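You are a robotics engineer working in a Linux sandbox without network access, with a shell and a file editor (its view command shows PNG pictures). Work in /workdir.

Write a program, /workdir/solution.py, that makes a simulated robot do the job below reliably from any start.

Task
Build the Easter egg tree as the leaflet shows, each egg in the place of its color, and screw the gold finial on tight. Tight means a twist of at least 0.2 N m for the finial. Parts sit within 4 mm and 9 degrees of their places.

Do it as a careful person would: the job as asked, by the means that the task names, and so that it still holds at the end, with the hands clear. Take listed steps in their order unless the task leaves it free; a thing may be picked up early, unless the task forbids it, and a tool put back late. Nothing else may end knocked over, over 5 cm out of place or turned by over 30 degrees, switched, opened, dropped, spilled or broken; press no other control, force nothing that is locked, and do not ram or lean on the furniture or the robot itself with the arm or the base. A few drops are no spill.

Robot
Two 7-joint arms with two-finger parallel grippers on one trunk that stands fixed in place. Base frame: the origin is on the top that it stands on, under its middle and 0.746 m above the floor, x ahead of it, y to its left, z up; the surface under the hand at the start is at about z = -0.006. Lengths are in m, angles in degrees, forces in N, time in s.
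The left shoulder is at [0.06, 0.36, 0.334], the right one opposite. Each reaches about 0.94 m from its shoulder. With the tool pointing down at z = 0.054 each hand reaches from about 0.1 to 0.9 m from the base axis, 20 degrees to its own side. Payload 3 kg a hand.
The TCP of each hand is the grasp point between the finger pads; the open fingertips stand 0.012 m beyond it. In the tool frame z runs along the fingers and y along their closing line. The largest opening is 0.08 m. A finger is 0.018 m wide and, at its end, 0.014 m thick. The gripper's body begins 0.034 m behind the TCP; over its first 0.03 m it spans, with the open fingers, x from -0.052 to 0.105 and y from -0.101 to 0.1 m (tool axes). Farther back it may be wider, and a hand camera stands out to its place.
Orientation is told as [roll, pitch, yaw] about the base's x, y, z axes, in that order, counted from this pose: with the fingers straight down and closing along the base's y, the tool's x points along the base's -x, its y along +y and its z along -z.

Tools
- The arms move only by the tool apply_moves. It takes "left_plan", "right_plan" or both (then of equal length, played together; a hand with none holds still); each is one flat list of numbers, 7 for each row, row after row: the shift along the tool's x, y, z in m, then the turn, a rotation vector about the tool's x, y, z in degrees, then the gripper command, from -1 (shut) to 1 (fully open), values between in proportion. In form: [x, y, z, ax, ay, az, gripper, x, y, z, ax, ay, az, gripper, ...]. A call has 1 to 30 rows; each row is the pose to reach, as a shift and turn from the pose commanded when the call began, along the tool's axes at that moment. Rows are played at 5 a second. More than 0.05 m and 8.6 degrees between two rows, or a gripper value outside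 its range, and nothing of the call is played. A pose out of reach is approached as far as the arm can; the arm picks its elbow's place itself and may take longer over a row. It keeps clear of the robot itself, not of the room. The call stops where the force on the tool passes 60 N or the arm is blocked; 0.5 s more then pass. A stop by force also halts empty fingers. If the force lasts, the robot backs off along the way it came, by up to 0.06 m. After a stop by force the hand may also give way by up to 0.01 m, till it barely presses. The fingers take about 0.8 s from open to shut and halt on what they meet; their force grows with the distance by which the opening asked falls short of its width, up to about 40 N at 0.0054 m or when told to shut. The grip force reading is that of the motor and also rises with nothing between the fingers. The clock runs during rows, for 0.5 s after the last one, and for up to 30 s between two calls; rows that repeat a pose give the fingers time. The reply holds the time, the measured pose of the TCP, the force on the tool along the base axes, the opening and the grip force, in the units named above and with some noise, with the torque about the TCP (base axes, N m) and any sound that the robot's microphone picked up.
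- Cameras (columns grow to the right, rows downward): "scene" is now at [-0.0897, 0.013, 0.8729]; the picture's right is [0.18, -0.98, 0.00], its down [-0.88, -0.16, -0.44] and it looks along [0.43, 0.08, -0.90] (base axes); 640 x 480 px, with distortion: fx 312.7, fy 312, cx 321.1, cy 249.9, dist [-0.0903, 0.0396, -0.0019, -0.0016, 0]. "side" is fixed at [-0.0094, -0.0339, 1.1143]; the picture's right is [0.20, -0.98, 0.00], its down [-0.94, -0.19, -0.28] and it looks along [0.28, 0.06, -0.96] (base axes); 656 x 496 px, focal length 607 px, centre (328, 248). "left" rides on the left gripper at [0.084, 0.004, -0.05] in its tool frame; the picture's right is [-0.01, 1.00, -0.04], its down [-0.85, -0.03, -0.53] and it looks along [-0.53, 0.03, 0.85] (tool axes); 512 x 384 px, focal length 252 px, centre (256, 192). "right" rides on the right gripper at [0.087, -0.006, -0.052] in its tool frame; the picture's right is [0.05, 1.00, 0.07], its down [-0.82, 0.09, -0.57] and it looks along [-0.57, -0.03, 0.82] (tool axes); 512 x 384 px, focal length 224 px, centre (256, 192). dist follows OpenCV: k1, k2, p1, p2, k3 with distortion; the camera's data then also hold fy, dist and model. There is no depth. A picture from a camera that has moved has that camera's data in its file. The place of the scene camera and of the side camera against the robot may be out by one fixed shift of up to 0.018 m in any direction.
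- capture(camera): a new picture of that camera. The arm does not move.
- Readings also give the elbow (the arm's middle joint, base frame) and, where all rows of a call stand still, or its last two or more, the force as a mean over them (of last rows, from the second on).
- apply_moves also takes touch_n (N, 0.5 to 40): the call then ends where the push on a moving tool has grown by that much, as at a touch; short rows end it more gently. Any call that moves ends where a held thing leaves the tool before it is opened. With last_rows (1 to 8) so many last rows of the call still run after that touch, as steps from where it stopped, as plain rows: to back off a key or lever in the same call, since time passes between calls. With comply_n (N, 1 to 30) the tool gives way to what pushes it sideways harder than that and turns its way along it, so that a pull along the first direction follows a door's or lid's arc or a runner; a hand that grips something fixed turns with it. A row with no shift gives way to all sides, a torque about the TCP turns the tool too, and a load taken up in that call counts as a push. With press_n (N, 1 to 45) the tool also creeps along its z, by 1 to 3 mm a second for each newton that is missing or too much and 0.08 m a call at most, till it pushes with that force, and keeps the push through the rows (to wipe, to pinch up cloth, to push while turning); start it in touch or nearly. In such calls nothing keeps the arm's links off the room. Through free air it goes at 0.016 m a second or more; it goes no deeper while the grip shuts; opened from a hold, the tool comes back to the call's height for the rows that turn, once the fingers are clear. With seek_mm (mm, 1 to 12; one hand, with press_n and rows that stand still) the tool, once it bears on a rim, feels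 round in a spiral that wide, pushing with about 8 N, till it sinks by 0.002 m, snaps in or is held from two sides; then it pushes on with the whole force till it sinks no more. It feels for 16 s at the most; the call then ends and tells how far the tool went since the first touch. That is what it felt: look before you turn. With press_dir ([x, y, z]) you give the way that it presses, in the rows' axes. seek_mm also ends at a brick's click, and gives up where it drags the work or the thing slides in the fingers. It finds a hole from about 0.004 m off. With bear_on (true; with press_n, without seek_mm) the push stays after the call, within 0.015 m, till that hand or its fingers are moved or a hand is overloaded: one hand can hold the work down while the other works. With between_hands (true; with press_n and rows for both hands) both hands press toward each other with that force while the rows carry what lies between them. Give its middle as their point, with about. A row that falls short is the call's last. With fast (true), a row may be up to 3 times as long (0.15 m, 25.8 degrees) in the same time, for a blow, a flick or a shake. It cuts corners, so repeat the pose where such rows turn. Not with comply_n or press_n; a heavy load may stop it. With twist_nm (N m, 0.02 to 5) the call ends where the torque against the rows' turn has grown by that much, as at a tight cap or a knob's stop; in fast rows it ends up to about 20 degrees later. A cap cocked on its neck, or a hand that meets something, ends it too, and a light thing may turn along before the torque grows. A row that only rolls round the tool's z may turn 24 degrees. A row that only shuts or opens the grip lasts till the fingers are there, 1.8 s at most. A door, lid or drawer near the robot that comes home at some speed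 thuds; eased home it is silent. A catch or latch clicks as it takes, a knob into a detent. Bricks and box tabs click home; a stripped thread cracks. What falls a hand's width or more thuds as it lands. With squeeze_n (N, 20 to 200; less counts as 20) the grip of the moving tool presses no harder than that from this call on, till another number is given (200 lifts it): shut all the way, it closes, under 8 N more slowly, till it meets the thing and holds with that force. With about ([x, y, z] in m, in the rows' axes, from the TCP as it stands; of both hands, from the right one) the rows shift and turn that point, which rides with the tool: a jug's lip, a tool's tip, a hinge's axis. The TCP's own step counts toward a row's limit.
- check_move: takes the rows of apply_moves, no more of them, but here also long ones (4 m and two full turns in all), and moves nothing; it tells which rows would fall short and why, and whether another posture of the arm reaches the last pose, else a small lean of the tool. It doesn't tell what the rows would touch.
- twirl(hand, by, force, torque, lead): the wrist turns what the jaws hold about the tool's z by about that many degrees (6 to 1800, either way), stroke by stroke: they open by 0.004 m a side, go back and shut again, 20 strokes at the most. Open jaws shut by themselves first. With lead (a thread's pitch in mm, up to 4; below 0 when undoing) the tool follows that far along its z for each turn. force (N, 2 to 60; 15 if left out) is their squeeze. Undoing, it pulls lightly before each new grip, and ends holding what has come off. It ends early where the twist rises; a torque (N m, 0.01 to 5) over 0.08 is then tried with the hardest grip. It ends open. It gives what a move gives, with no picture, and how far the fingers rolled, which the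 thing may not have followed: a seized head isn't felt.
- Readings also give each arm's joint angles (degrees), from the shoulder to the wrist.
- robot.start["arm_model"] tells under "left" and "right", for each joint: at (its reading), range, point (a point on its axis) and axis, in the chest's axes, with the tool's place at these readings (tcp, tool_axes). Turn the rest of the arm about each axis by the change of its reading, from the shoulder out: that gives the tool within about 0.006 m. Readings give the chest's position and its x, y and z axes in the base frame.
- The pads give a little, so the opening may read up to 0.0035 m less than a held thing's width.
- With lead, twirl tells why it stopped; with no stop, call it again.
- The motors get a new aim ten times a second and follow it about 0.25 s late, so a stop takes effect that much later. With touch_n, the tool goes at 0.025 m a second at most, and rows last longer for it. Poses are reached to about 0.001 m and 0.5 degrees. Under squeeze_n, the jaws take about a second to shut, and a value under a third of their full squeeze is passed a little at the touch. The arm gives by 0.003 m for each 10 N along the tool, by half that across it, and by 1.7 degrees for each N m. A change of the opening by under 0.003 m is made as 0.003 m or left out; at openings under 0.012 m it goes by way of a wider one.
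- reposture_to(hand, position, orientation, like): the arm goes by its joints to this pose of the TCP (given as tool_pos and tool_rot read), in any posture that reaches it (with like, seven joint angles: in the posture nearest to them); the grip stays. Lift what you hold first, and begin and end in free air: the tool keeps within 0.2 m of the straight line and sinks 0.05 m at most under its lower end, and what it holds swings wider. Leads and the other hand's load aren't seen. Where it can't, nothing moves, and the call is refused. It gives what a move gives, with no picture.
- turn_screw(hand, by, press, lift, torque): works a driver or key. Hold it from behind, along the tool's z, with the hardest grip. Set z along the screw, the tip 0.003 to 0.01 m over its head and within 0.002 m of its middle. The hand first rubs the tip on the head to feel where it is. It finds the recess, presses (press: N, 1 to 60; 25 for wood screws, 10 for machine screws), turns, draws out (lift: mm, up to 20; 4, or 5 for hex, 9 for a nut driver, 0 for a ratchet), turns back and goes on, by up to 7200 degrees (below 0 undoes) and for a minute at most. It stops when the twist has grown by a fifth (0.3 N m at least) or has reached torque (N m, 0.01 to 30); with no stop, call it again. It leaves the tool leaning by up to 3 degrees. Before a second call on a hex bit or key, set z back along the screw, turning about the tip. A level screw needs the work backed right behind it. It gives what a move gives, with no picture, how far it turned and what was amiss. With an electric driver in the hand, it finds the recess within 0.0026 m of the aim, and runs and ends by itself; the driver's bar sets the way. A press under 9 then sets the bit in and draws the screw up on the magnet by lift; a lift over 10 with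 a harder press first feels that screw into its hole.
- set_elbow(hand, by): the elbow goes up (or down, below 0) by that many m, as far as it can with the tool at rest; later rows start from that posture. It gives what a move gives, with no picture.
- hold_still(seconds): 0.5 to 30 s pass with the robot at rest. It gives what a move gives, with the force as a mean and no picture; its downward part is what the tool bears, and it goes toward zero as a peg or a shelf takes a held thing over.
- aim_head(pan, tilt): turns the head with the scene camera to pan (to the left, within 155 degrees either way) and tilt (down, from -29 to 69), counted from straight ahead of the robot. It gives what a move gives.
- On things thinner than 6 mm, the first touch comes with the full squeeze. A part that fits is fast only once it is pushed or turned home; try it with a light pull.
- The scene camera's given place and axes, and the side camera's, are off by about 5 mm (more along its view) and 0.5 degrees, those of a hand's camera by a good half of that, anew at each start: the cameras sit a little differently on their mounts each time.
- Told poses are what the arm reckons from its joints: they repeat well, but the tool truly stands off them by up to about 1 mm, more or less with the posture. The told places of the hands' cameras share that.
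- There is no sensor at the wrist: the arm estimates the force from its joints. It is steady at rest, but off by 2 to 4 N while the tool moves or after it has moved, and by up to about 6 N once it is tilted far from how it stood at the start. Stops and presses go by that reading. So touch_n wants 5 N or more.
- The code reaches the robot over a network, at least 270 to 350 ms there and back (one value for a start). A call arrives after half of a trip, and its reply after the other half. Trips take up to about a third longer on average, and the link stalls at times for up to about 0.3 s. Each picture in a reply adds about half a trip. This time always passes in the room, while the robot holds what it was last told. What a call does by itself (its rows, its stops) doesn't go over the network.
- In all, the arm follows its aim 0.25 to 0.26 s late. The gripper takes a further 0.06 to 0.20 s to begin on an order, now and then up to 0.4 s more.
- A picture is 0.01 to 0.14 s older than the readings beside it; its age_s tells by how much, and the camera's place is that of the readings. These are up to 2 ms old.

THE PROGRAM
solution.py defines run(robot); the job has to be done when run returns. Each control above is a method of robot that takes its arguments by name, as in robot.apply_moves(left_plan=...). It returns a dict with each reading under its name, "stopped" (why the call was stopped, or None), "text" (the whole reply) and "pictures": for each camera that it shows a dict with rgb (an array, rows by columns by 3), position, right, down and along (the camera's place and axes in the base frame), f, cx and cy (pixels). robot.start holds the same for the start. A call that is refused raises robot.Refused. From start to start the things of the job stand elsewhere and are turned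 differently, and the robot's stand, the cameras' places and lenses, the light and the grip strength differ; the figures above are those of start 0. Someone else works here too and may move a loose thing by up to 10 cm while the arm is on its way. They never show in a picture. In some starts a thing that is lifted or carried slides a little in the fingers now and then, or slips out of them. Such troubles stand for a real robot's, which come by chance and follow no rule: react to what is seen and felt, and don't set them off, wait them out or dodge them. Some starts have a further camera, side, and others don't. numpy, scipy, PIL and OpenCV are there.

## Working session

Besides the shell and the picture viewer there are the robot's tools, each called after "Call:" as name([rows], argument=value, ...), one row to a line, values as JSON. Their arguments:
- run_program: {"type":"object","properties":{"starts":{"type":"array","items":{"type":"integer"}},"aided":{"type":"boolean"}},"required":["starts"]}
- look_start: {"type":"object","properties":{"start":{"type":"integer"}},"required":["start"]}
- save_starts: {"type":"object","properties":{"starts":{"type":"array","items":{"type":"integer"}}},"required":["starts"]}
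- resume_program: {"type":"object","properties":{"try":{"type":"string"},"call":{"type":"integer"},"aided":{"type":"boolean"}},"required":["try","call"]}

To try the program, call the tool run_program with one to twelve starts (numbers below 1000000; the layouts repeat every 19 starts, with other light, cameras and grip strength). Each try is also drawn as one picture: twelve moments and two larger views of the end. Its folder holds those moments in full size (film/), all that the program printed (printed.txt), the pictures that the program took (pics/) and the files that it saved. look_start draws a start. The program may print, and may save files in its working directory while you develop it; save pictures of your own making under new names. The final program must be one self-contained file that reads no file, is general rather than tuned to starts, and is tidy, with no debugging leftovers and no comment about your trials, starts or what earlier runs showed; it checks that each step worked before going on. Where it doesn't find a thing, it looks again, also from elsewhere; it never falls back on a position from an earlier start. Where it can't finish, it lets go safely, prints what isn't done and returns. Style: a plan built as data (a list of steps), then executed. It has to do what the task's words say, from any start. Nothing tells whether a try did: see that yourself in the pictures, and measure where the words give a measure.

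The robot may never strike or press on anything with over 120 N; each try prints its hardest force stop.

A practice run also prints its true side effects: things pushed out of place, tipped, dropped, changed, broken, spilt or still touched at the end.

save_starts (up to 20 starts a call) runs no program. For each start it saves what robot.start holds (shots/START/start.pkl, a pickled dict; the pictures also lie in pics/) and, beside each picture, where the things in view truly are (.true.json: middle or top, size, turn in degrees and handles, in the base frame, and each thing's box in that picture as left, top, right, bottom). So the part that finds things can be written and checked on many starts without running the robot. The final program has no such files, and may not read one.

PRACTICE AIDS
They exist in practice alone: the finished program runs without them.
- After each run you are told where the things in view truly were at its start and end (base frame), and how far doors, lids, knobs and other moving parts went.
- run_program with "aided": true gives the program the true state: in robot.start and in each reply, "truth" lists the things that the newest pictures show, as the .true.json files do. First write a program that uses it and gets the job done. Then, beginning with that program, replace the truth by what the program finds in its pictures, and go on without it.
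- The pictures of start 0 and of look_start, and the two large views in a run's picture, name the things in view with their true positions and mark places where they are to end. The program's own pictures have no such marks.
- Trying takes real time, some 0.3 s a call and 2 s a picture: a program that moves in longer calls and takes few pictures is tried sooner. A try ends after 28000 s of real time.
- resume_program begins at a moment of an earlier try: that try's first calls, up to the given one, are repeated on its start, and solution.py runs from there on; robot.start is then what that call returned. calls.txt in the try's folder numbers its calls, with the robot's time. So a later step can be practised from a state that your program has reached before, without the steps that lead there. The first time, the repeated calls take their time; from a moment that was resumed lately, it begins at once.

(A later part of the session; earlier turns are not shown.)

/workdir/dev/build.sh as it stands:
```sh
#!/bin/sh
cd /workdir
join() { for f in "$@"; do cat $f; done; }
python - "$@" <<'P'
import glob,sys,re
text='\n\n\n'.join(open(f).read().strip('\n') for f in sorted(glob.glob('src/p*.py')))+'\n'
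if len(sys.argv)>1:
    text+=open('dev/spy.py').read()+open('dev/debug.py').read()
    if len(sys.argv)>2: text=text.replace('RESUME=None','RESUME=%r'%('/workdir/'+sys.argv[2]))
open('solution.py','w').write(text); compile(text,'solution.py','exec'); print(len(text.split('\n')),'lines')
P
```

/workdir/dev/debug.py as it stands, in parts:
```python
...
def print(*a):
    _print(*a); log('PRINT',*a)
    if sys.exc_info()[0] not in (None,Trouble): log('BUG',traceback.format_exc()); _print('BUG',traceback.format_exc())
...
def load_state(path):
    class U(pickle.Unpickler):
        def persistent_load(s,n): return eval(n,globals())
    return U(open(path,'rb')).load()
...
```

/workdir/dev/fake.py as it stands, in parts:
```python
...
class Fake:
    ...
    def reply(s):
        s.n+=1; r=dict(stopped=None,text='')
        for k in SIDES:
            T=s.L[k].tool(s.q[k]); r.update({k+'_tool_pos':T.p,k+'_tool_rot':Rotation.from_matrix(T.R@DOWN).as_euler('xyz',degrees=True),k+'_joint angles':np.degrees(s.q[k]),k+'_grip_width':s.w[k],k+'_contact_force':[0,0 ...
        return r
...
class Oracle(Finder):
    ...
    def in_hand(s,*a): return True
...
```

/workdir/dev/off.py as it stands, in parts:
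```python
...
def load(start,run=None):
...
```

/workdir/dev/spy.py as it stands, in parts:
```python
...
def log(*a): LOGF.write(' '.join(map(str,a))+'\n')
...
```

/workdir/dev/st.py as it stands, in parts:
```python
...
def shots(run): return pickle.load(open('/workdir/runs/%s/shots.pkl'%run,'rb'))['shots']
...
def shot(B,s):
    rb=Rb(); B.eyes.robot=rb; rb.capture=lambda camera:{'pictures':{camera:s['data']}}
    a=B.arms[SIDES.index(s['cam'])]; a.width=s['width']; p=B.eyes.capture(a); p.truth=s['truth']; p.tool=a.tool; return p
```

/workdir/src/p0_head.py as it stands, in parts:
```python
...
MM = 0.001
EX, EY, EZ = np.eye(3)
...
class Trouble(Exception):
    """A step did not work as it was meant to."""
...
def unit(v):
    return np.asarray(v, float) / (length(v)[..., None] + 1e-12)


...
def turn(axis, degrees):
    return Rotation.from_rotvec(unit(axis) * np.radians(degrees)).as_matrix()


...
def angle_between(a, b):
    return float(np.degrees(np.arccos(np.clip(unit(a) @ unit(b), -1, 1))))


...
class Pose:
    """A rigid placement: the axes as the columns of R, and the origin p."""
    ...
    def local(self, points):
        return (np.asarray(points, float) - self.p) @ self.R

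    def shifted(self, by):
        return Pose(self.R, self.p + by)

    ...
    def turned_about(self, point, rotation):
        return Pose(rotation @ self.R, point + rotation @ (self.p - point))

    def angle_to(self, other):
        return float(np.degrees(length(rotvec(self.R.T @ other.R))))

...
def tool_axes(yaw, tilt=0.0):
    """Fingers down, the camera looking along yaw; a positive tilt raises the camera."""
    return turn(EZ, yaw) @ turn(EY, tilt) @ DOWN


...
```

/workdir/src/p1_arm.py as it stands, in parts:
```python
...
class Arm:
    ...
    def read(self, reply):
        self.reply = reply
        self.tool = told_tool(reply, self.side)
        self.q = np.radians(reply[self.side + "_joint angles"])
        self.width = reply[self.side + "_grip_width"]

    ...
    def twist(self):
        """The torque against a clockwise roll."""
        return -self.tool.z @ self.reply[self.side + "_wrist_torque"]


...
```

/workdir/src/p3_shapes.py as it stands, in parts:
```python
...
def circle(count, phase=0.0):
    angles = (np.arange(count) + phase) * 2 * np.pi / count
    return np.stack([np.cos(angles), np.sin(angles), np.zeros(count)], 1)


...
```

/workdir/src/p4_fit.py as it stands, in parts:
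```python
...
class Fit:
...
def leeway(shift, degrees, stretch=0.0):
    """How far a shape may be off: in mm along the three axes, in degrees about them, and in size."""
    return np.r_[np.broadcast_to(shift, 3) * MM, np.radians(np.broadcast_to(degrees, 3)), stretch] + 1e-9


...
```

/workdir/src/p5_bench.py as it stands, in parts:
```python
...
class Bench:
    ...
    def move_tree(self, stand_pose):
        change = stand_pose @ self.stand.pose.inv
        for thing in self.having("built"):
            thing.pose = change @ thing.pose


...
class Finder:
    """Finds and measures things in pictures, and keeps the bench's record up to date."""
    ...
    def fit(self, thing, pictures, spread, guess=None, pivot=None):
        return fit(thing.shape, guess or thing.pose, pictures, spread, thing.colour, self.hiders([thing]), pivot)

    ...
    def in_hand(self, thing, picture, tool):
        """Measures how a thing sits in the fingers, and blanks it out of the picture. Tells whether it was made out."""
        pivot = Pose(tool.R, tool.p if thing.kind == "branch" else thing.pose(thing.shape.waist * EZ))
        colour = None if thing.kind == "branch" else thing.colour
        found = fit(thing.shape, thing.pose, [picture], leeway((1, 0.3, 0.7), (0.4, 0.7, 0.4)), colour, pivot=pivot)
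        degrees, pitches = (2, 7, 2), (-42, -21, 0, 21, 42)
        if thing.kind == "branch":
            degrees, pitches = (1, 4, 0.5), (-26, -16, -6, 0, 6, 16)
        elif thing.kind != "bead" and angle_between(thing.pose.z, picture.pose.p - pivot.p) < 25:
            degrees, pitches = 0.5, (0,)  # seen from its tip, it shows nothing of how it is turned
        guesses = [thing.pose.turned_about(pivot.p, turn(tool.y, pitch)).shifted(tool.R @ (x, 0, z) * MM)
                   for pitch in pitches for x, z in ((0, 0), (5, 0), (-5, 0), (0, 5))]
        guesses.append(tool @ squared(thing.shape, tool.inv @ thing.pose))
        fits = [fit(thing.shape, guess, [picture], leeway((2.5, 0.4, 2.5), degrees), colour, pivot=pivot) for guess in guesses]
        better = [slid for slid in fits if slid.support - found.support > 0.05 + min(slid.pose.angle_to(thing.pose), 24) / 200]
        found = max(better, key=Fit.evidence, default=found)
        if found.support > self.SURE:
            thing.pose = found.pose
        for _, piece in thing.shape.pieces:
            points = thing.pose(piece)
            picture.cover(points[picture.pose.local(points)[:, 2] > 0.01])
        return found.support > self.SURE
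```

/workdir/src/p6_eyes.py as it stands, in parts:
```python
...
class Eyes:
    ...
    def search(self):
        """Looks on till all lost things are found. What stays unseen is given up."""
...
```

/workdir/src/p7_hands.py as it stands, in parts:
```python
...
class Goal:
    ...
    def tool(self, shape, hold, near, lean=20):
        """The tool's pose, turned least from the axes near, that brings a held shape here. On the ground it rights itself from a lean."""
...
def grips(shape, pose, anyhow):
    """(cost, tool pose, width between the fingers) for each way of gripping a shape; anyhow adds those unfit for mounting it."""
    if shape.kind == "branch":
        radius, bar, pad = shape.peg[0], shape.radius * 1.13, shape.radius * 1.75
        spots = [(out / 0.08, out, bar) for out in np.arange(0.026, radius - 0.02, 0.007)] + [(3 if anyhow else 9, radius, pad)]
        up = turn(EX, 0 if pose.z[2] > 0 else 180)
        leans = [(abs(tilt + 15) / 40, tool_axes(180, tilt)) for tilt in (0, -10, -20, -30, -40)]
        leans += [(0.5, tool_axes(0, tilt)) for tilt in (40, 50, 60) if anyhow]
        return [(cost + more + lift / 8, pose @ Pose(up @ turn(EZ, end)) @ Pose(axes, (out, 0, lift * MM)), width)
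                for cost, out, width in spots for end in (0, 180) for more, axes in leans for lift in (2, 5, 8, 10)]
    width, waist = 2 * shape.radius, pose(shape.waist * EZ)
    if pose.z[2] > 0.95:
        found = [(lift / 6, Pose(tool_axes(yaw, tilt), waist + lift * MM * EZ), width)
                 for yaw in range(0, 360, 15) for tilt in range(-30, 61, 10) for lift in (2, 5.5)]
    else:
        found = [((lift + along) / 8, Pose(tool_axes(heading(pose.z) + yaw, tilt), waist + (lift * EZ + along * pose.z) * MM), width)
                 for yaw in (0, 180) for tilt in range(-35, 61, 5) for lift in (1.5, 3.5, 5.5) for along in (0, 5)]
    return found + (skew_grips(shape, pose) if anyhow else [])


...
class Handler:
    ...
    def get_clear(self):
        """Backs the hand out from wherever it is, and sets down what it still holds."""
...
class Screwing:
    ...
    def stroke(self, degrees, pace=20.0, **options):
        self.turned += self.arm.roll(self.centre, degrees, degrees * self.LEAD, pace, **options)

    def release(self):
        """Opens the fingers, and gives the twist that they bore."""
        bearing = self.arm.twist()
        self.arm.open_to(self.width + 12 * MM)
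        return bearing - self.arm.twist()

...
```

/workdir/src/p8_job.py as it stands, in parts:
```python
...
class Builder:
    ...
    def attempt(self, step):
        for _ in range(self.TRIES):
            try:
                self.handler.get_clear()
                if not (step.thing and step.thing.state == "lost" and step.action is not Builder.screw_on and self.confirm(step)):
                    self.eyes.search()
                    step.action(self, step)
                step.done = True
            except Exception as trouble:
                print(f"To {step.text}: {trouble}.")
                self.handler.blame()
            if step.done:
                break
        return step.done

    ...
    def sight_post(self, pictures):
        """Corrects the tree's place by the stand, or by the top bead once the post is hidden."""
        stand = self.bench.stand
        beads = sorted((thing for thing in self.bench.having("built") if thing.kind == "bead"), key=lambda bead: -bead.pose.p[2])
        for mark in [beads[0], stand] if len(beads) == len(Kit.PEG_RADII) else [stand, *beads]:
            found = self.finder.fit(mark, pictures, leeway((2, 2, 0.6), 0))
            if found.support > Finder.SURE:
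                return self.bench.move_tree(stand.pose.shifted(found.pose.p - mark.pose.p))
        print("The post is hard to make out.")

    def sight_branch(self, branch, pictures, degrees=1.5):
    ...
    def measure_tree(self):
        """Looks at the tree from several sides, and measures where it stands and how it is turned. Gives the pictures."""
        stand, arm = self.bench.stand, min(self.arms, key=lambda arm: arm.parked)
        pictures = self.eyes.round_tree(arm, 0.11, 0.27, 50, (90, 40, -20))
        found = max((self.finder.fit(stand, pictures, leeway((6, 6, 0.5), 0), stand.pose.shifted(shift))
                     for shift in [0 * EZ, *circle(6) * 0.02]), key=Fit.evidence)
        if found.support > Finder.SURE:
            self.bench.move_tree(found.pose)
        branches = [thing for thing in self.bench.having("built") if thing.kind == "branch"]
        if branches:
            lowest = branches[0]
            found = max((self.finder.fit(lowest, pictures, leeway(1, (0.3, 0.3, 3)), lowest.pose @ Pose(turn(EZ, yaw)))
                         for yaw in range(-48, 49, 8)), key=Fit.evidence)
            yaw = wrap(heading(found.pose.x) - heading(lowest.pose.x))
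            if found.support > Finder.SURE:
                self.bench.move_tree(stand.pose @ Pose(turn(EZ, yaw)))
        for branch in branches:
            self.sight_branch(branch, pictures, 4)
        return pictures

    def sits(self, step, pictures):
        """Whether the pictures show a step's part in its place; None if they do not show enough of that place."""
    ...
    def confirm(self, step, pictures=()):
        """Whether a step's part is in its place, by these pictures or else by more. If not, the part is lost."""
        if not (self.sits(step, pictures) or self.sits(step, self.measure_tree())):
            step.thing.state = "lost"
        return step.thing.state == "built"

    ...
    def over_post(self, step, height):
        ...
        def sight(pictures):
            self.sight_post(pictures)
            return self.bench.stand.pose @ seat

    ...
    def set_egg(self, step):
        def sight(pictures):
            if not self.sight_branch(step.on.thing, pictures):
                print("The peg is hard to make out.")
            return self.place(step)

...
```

```bash
cd /workdir && python - <<'E'
from dev.ed import sub
sub('''        """A short slow stroke, no harder than is good for the thread. Gives its twist; the fingers end open."""
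        self.stroke(self.PULL, pace=2, twist_nm=self.HARDEST)
        at_limit = "torque" in (self.arm.reply["stopped"] or "")
        return max(self.release(), self.HARDEST * at_limit)
''','''        """A short slow stroke, no harder than is good for the thread. Gives its twist, read at rest; the fingers end open."""
        idle = self.arm.twist()
        for share in 0.5, 0.25, 0.25:
            if self.arm.twist() - idle < self.HARDEST:
                self.stroke(share * self.PULL, pace=4)
        return self.release()
''')
E
cat > dev/a9.py <<'E'
"""in-hand recovery after a pretended slide"""
from dev.st import *
import re
rng=np.random.default_rng(0); res={}
if not os.path.exists('/tmp/a9.pkl'):
    cases=[]
    for run in sorted(glob.glob('runs/03[5-7]*')):
        run=run[5:]; S=shots(run)
        for blk in open('runs/%s/log.txt'%run).read().split('==== STEP'):
            m=re.search(r'#(\d+)\n +in hand.* tilt \d+/([01]) yaw ([-\d.]+)',blk)
            if blk.startswith(' thread on') and m: cases.append((sorted(glob.glob('runs/%s/state_*'%run))[0][5:],S[int(m[1])],float(m[3])))
    pickle.dump(cases,open('/tmp/a9.pkl','wb'))
for st,s,yaw in pickle.load(open('/tmp/a9.pkl','rb')):
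    B=load_state(st); name=s['tag'][14:]; t=[t for t in B.bench.things if t.name==name][0]
    u=[u for u in s['truth'] if u['name']==name]; p=shot(B,s)
    true=Pose(turn(EZ,yaw),np.array(u[0]['centre'])-EZ*(t.shape.top-t.shape.foot)/2)
    for k in ('none','shift','shift','droop'):
        d=unit(rng.normal(size=2))*rng.uniform(2,5)*MM*(k=='shift')
        t.pose=true.turned_about(p.tool.p,turn(p.tool.y,rng.choice([-1,1])*rng.uniform(3,16)*(k=='droop'))).shifted(p.tool.R@(d[0],0,d[1]*0.7))
        ok=B.finder.in_hand(t,shot(B,s),p.tool); e=true.local(t.pose.p)*1000
        res.setdefault((k,name),[]).append((e[0],e[2],angle_between(t.pose.z,EZ)))
for k,v in sorted(res.items()): v=np.array(v); print(k,len(v),'mean',v.mean(0).round(1),'rms',np.sqrt((v**2).mean(0)).round(1),'bad',((np.abs(v)>(2.2,3,3.5)).any(1)).sum())
E
python -m dev.a9
```

```text
('droop', 'long branch') 18 mean [0.2 0.  0.3] rms [0.9 0.4 0.4] bad 0
('droop', 'longest branch') 18 mean [ 0.2 -0.3  0.5] rms [0.9 1.2 0.7] bad 2
('droop', 'short branch') 18 mean [-0.1 -0.1  0.3] rms [1.2 0.6 0.4] bad 0
('droop', 'shortest branch') 17 mean [-0.4  0.3  0.8] rms [1.4 1.3 1.2] bad 2
('none', 'long branch') 18 mean [0.2 0.1 0.2] rms [0.8 0.4 0.3] bad 0
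('none', 'longest branch') 18 mean [0.2 0.  0.3] rms [0.9 0.5 0.3] bad 1
('none', 'short branch') 18 mean [-0.  -0.   0.2] rms [0.9 0.6 0.2] bad 0
('none', 'shortest branch') 17 mean [-0.4  0.1  0.5] rms [1.1 1.2 1.1] bad 1
('shift', 'long branch') 36 mean [0.2 0.2 0.3] rms [0.9 0.5 0.3] bad 0
('shift', 'longest branch') 36 mean [0.2 0.1 0.3] rms [0.9 0.7 0.4] bad 2
('shift', 'short branch') 36 mean [-0.   0.   0.3] rms [1.1 0.7 0.4] bad 1
('shift', 'shortest branch') 34 mean [-0.3  0.1  0.6] rms [1.3 1.3 1.1] bad 4
```

```bash
cd /workdir && cp src/p5_bench.py /tmp/p5.bak && python - <<'E'
from dev.ed import sub
sub('''        fits = [fit(thing.shape, guess, [picture], leeway((2.5, 0.4, 2.5), degrees), colour, pivot=pivot) for guess in guesses]
''','''        fits = [fit(thing.shape, guess, [picture], leeway((2.5, 0.4, 2.5), degrees), colour, pivot=pivot) for guess in guesses]
        fits += [fit(thing.shape, guess, [picture], leeway((3, 0.4, 3), 0.4), colour, pivot=pivot) for guess in guesses if guess.angle_to(thing.pose) < 1]
''')
E
python -m dev.a9 | grep "shortest\|longest"; cp /tmp/p5.bak src/p5_bench.py;  python -m dev.v 038_start61 80 81 83 86
```

```text
('droop', 'longest branch') 18 mean [ 0.2 -0.3  0.5] rms [0.9 1.2 0.7] bad 2
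('droop', 'shortest branch') 17 mean [-0.4  0.3  0.8] rms [1.4 1.3 1.2] bad 2
('none', 'longest branch') 18 mean [0.2 0.  0.3] rms [0.9 0.5 0.3] bad 1
('none', 'shortest branch') 17 mean [-0.4  0.1  0.5] rms [1.1 1.2 1.1] bad 1
('shift', 'longest branch') 36 mean [0.2 0.1 0.3] rms [0.9 0.7 0.4] bad 2
('shift', 'shortest branch') 34 mean [-0.4  0.1  0.5] rms [1.3 1.1 1. ] bad 3
```

View /tmp/a.png

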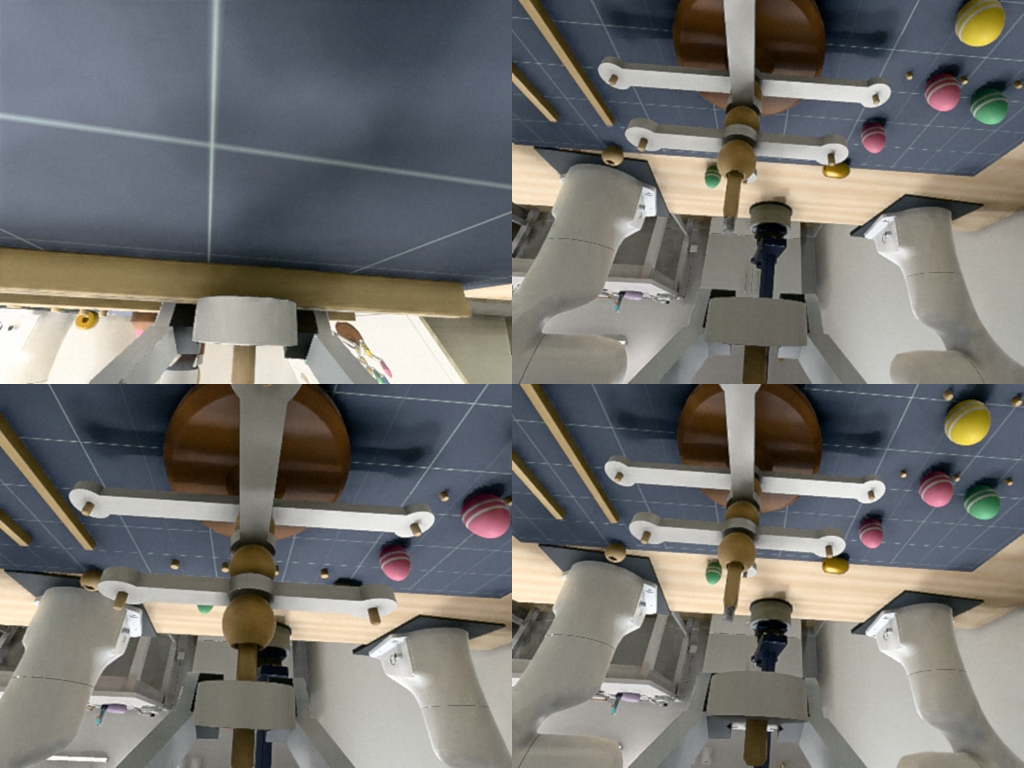

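```bash
cd /workdir && grep -l "peg is hard\|post is hard" runs/*/printed.txt; grep -h "fit stand" runs/03[5-8]*/log.txt | awk '{d=$8$9; gsub(/[\[\],]/," ",d); split(d,a," "); if ($4>0.37) print $4}' | sort -n | uniq -c | head -14 | tr '\n' ';'; grep -h -B1 "  seat" runs/03[5-8]*/log.txt | grep "fit.*branch" | awk '{print $5}' | sort -n | head -8 | tr '\n' ' '; grep -h -B1 "  seat" runs/03[5-8]*/log.txt | grep "fit stand" | awk '{print $4}' | sort -n | head -8 | tr '\n' ' '; grep -h -B1 "  seat" runs/03[5-8]*/log.txt | grep "fit bead" | awk '{print $4}' | sort -n | head -8 | tr '\n' ' '
```

```text
      6 0.38;      2 0.39;      1 0.40;      1 0.42;      1 0.49;      2 0.56;      3 0.58;      4 0.59;      3 0.60;      5 0.61;      3 0.62;      4 0.63;      5 0.64;      4 0.65;0.42 0.46 0.50 0.51 0.52 0.53 0.54 0.54 0.56 0.59 0.60 0.61 0.61 0.61 0.61 0.64 0.40 0.48 0.49 0.49 0.50 0.50 0.50 0.51 
```

```bash
cd /workdir && python - <<'E'
from dev.ed import sub
sub('''        print("The post is hard to make out.")
''','''        raise Trouble("the tree is not where it was")
''')
sub('''                print("The peg is hard to make out.")
''','''                self.sight_post(pictures)
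''')
sub('''        found = max((self.finder.fit(stand, pictures, leeway((6, 6, 0.5), 0), stand.pose.shifted(shift))
                     for shift in [0 * EZ, *circle(6) * 0.02]), key=Fit.evidence)
        if found.support > Finder.SURE:
            self.bench.move_tree(found.pose)
''','''        for ring in range(7):
            found = max((self.finder.fit(stand, pictures, leeway((6, 6, 0.5), 0), stand.pose.shifted(shift))
                         for shift in circle(6 * ring + 1) * ring * 0.018), key=Fit.evidence)
            if found.support > Finder.SURE + 0.1:
                self.bench.move_tree(found.pose)
                break
''')
sub('''        for _ in range(self.TRIES):
            try:
                self.handler.get_clear()
                if not (step.thing and step.thing.state == "lost" and step.action is not Builder.screw_on and self.confirm(step)):
                    self.eyes.search()
                    step.action(self, step)
                step.done = True
''','''        """Carries out a step. After a trouble it looks anew at how things stand, and tries again."""
        for tried in range(self.TRIES):
            try:
                self.handler.get_clear()
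                pictures = self.measure_tree() if tried else []
                missing = step.thing and step.thing.state == "lost" and step.action is not Builder.screw_on
                if not (missing and self.sits(step, pictures)):
                    self.eyes.search()
                    step.action(self, step)
                step.done = True
''')
sub("leans = [(abs(tilt + 15) / 40, tool_axes(180, tilt)) for tilt in (0, -10, -20, -30, -40)]",
    "leans = [(cost, tool_axes(180, tilt)) for cost, tilt in ((0.4, 0), (0.1, -10), (0.1, -20), (1.2, -30), (1, -40))]")
E
dev/build.sh debug; OMP_NUM_THREADS=1 timeout 500 python -m dev.fake 5 2>&1 | tail -1 | cut -c1-250
```

```text
2476 lines
5 81s calls 409 short 0 {'aside': 5, 'worst': [], 'held': 4.4, 'grope': [(3, 0)]} []
```

```bash
cd /workdir && wc -l src/*.py && ls runs | tail -20 && cat dev/build.sh
```

```text
   135 src/p0_head.py
   574 src/p1_arm.py
   166 src/p2_picture.py
   159 src/p3_shapes.py
   132 src/p4_fit.py
   272 src/p5_bench.py
   179 src/p6_eyes.py
   480 src/p7_hands.py
   279 src/p8_job.py
  2376 total
035_start8
036_start20
036_start21
036_start22
036_start23
036_start24
036_start25
036_start26
037_start23
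037_start38
037_start39
037_start40
037_start41
037_start42
038_start41
038_start43
038_start44
038_start45
038_start46
038_start61
#!/bin/sh
cd /workdir
join() { for f in "$@"; do cat $f; done; }
python - "$@" <<'P'
import glob,sys,re
text='\n\n\n'.join(open(f).read().strip('\n') for f in sorted(glob.glob('src/p*.py')))+'\n'
if len(sys.argv)>1:
    text+=open('dev/spy.py').read()+open('dev/debug.py').read()
    if len(sys.argv)>2: text=text.replace('RESUME=None','RESUME=%r'%('/workdir/'+sys.argv[2]))
open('solution.py','w').write(text); compile(text,'solution.py','exec'); print(len(text.split('\n')),'lines')
P
```

```bash
cd /workdir && cat src/p8_job.py
```

```text
# ---------------------------------------------------------------- building the tree

@dataclass(eq=False)
class Step:
    """One entry of the plan: the action, the parts that would do, and their seat on the stand or on an earlier step's part."""
    text: str
    action: object
    parts: list = field(default_factory=list)
    seat: Pose = None
    on: "Step" = None
    thing: Thing = None
    done: bool = False


class Builder:
    TRIES = 6

    def __init__(self, robot):
        self.robot = robot
        self.arms = [Arm(robot, side) for side in SIDES]
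        self.arms[0].other, self.arms[1].other = self.arms[::-1]
        self.eyes = Eyes(robot, self.arms)
        self.bench = self.finder = self.planner = self.handler = None
        self.plan = []

    def prepare(self):
        """Surveys the bench, reads the leaflet and draws up the plan."""
        pictures = self.eyes.survey()
        self.bench, self.finder = self.eyes.bench, self.eyes.finder
        self.plan = make_plan(self.bench.kit, self.eyes.read_leaflet(pictures))
        self.bench.things = list(dict.fromkeys(thing for step in self.plan for thing in step.parts))
        self.finder.find_lost(pictures)
        self.eyes.search()
        self.planner = Planner(self.bench, self.arms)
        self.handler = Handler(self.eyes, self.planner)

    def carry_out(self):
        for step in self.plan:
            if not self.attempt(step) and step.action not in (Builder.clear_ground, Builder.set_egg):
                break

    def attempt(self, step):
        """Carries out a step. After a trouble it looks anew at how things stand, and tries again."""
        for tried in range(self.TRIES):
            try:
                self.handler.get_clear()
                pictures = self.measure_tree() if tried else []
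                missing = step.thing and step.thing.state == "lost" and step.action is not Builder.screw_on
                if not (missing and self.sits(step, pictures)):
                    self.eyes.search()
                    step.action(self, step)
                step.done = True
            except Exception as trouble:
                print(f"To {step.text}: {trouble}.")
                self.handler.blame()
            if step.done:
                break
        return step.done

    def finish(self):
        """Lets go, brings the hands clear and tells what is not done."""
        chores = [self.handler.get_clear, self.handler.give_up] if self.handler else []
        for chore in chores + [arm.park for arm in self.arms]:
            try:
                chore()
            except Exception as trouble:
                print(f"To come clear: {trouble}.")
        undone = [step.text for step in self.plan if not step.done] if self.plan else ["build the tree"]
        print("Not done: " + "; ".join(undone) if undone else "The tree is built and its finial is tight.")

    # -- where things belong, and whether they are there

    def place(self, step):
        """Where a step's part belongs, as the tree stands now."""
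        place = self.bench.stand.pose @ step.seat
        if step.on and step.on.thing.kind == "branch":
            branch = step.on.thing
            pegs = branch.pose([branch.shape.peg, branch.shape.peg * (-1, 1, 1)])
            place.p = min(pegs, key=lambda peg: length(peg - place.p)) + step.parts[0].shape.foot * EZ
        return place

    def sight_post(self, pictures):
        """Corrects the tree's place by the stand, or by the top bead once the post is hidden."""
        stand = self.bench.stand
        beads = sorted((thing for thing in self.bench.having("built") if thing.kind == "bead"), key=lambda bead: -bead.pose.p[2])
        for mark in [beads[0], stand] if len(beads) == len(Kit.PEG_RADII) else [stand, *beads]:
            found = self.finder.fit(mark, pictures, leeway((2, 2, 0.6), 0))
            if found.support > Finder.SURE:
                return self.bench.move_tree(stand.pose.shifted(found.pose.p - mark.pose.p))
        raise Trouble("the tree is not where it was")

    def sight_branch(self, branch, pictures, degrees=1.5):
        found = self.finder.fit(branch, pictures, leeway((1.2, 1.2, 0.8), (0.4, 0.4, degrees)))
        if found.support > Finder.SURE:
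            branch.pose = found.pose
        return found.support > Finder.SURE

    def measure_tree(self):
        """Looks at the tree from several sides, and measures where it stands and how it is turned. Gives the pictures."""
        stand, arm = self.bench.stand, min(self.arms, key=lambda arm: arm.parked)
        pictures = self.eyes.round_tree(arm, 0.11, 0.27, 50, (90, 40, -20))
        for ring in range(7):
            found = max((self.finder.fit(stand, pictures, leeway((6, 6, 0.5), 0), stand.pose.shifted(shift))
                         for shift in circle(6 * ring + 1) * ring * 0.018), key=Fit.evidence)
            if found.support > Finder.SURE + 0.1:
                self.bench.move_tree(found.pose)
                break
        branches = [thing for thing in self.bench.having("built") if thing.kind == "branch"]
        if branches:
            lowest = branches[0]
            found = max((self.finder.fit(lowest, pictures, leeway(1, (0.3, 0.3, 3)), lowest.pose @ Pose(turn(EZ, yaw)))
                         for yaw in range(-48, 49, 8)), key=Fit.evidence)
            yaw = wrap(heading(found.pose.x) - heading(lowest.pose.x))
            if found.support > Finder.SURE:
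                self.bench.move_tree(stand.pose @ Pose(turn(EZ, yaw)))
        for branch in branches:
            self.sight_branch(branch, pictures, 4)
        return pictures

    def sits(self, step, pictures):
        """Whether the pictures show a step's part in its place; None if they do not show enough of that place."""
        thing, place = step.thing, self.place(step)
        found = self.finder.fit(thing, pictures, leeway((1.5, 1.5, 2), (1.5, 1.5, 3) if thing.kind == "branch" else (2, 2, 0)), place)
        if found.count < 25:
            return None
        if found.support < Finder.SURE or length(found.pose.p - place.p) > 3.5 * MM or found.pose.angle_to(place) > 8:
            return False
        yaw = wrap(heading(found.pose.x) - heading(place.x))
        thing.pose, thing.state = place @ Pose(turn(EZ, yaw)), "built"
        return True

    def confirm(self, step, pictures=()):
        """Whether a step's part is in its place, by these pictures or else by more. If not, the part is lost."""
        if not (self.sits(step, pictures) or self.sits(step, self.measure_tree())):
            step.thing.state = "lost"
        return step.thing.state == "built"

    # -- the actions

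    def clear_ground(self, _):
        """Moves away what the growing tree would cover or put out of reach."""
        tree = np.vstack([placed(self.bench.stand.pose @ step.seat, step.parts[0].shape.balls) for step in self.plan if step.seat])
        shade = Obstacles(balls=[tree * (1, 1, 0, 1)])
        for thing in self.bench.things:
            if thing.kind != "branch" and thing.state == "loose":
                now, later = ((Planner(self.bench, self.arms, balls).to_take(thing) or (99,))[0] for balls in (NO_BALLS, tree))
                if later > max(3, now + 1) or shade.gap(thing.pose.p[None] * (1, 1, 0))[0] < 0.04:
                    self.handler.set_aside(thing)

    def mount(self, step, goal, sight, slack):
        self.handler.fetch(step.parts, goal)
        step.thing = self.handler.thing
        return self.handler.lower(goal, sight, slack, tries=7)

    def leave(self, step, way):
        self.handler.let_go(way, "lost")
        step.thing.pose, step.thing.state = self.place(step), "built"
        if not self.confirm(step, [self.eyes.capture(way.arm)]):
            raise Trouble(f"the {step.thing.name} is not seen in its place")

    def over_post(self, step, height):
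        """A Goal on the post at this height, and a sight for it."""
        def sight(pictures):
            self.sight_post(pictures)
            return self.bench.stand.pose @ seat

        seat = Pose(step.seat.R, height * EZ)
        rise = self.bench.kit.stand.top + step.parts[0].shape.foot + 5 * MM - height
        return Goal(self.bench.stand.pose @ seat, rise, on_tree=True), sight

    def thread_branch(self, step):
        self.leave(step, self.mount(step, *self.over_post(step, step.seat.p[2]), slack=4 * MM))

    def thread_bead(self, step):
        """The bead is led down the post as far as the hand's palm allows, and slides the rest."""
        height = max(step.seat.p[2], self.bench.kit.stand.top - 28 * MM)
        self.leave(step, self.mount(step, *self.over_post(step, height), slack=5 * MM))

    def set_egg(self, step):
        def sight(pictures):
            if not self.sight_branch(step.on.thing, pictures):
                self.sight_post(pictures)
            return self.place(step)

        goal = Goal(self.place(step), Kit.PEG * self.bench.kit.mm + 4 * MM, on_tree=True)
        self.leave(step, self.mount(step, goal, sight, slack=3 * MM))

    def screw_on(self, step):
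        """A finial that does not come tight as it should is taken off again, to be started anew."""
        goal, sight = self.over_post(step, step.seat.p[2] + 6 * self.bench.kit.mm)
        way = self.mount(step, goal, sight, slack=3 * MM)
        screwing, staying_on = Screwing(way.arm, step.thing.pose.p), False
        try:
            with self.tree_held(way.arm.other):
                staying_on = True
                step.done = screwing.tighten()
                if not step.done:
                    screwing.undo()
                    staying_on = False
                    raise Trouble("the finial does not run down its thread")
        finally:
            if staying_on:
                step.thing.pose = self.place(step)
                self.handler.let_go(way, "built" if step.done else "lost")
        self.measure_tree()

    @contextmanager
    def tree_held(self, arm):
        """Holds the tree by the end of a low branch, so that it does not turn with the finial."""
        turner, load = arm.other, arm.other.load
        turner.staying, turner.load = True, np.vstack([ball_ring(0.085, z, 0.032, 18) for z in (-0.062, -0.12)])
        try:
            branches = [thing for thing in self.bench.having("built") if thing.kind == "branch"][:2]
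            ways = [(*found, branch) for branch in branches if (found := self.planner.to_take(branch, arms=[arm]))]
            if not ways:
                raise Trouble("the other hand cannot reach the tree to hold it")
            _, way, branch = min(ways, key=lambda entry: entry[0])
            self.handler.way = way
            arm.open_to(way.opening)
            arm.travel(way.posture)
            before = branch.pose
            self.sight_branch(branch, [self.eyes.capture(arm)], 2)
            path = [branch.pose @ before.inv @ pose for pose in way.path]
            try:
                if arm.feel(path[1], touch=8) or arm.feel(path[2], touch=8):
                    raise Trouble("the other hand met something on its way to the tree")
                arm.trim(path[2])
                arm.shut(30)
                if abs(arm.width - way.width) > 5 * MM:
                    raise Trouble("the other hand did not close on the branch")
                yield
            finally:
                arm.open_to(way.opening)
                arm.move(path[1], path[0], step=0.014)
        finally:
            turner.staying, turner.load = False, load

    def inspect(self, _):
        """A last look at every part; an egg that is not in its place is set again."""
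        pictures = self.measure_tree()
        for step in self.plan:
            if step.done and step.thing and self.sits(step, pictures) is False and not self.confirm(step):
                step.done = False
                if step.action is Builder.set_egg:
                    self.attempt(step)


def make_plan(kit, layout):
    """The steps in the leaflet's order. The layout gives each branch's heading on the sheet and its eggs' colours."""
    def seat(height, yaw=0.0, out=0.0):
        return Pose(turn(EZ, yaw), (height * EZ + out * level(yaw)) * kit.mm)

    beads = [Thing("bead", kit.bead, WOOD) for _ in layout]
    eggs = [Thing(colour_name(colour) + " egg", kit.egg, colour) for _, colours in layout for colour in colours]
    frame, trimming = [], []
    for tier, (size, shape, (drawn, colours)) in enumerate(zip(("longest", "long", "short", "shortest"), kit.branches, layout)):
        yaw, top = drawn - 90, Kit.COLLAR + tier * Kit.PITCH + Kit.BAR
        branch = Step(f"thread on the {size} branch", Builder.thread_branch, [Thing(size + " branch", shape, WHITE)],
                      seat(top - Kit.BAR / 2, yaw))
        frame += [branch, Step(f"thread a bead on the {size} branch", Builder.thread_bead, beads, seat(top + kit.bead.foot / kit.mm))]
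        for end, colour in zip((0, 180), colours):
            trimming.append(Step(f"set the {colour_name(colour)} egg on the {size} branch", Builder.set_egg,
                                 [egg for egg in eggs if hue_gap(egg.colour, colour) < 20],
                                 seat(top + kit.egg.foot / kit.mm, yaw + end, Kit.PEG_RADII[tier]), on=branch))
    finial = Step("screw the finial on tight", Builder.screw_on, [Thing("finial", kit.finial, GOLD)],
                  seat(Kit.COLLAR + len(layout) * Kit.PITCH + kit.finial.foot / kit.mm))
    return [Step("clear the ground round the stand", Builder.clear_ground), *frame, finial, *trimming,
            Step("look the tree over", Builder.inspect)]


def run(robot):
    builder = Builder(robot)
    try:
        builder.prepare()
        builder.carry_out()
    except Exception as trouble:
        print(f"Cannot go on: {trouble}.")
    builder.finish()
```

```bash
cd /workdir && dev/build.sh debug && df -h . | tail -1 && du -sh runs && rm -rf runs/02* runs/030* runs/031* runs/032* runs/033* && du -sh runs
```

```text
2476 lines
/dev/vda        252G  6.1G   76G   8% /
4.7G	runs
3.4G	runs
```

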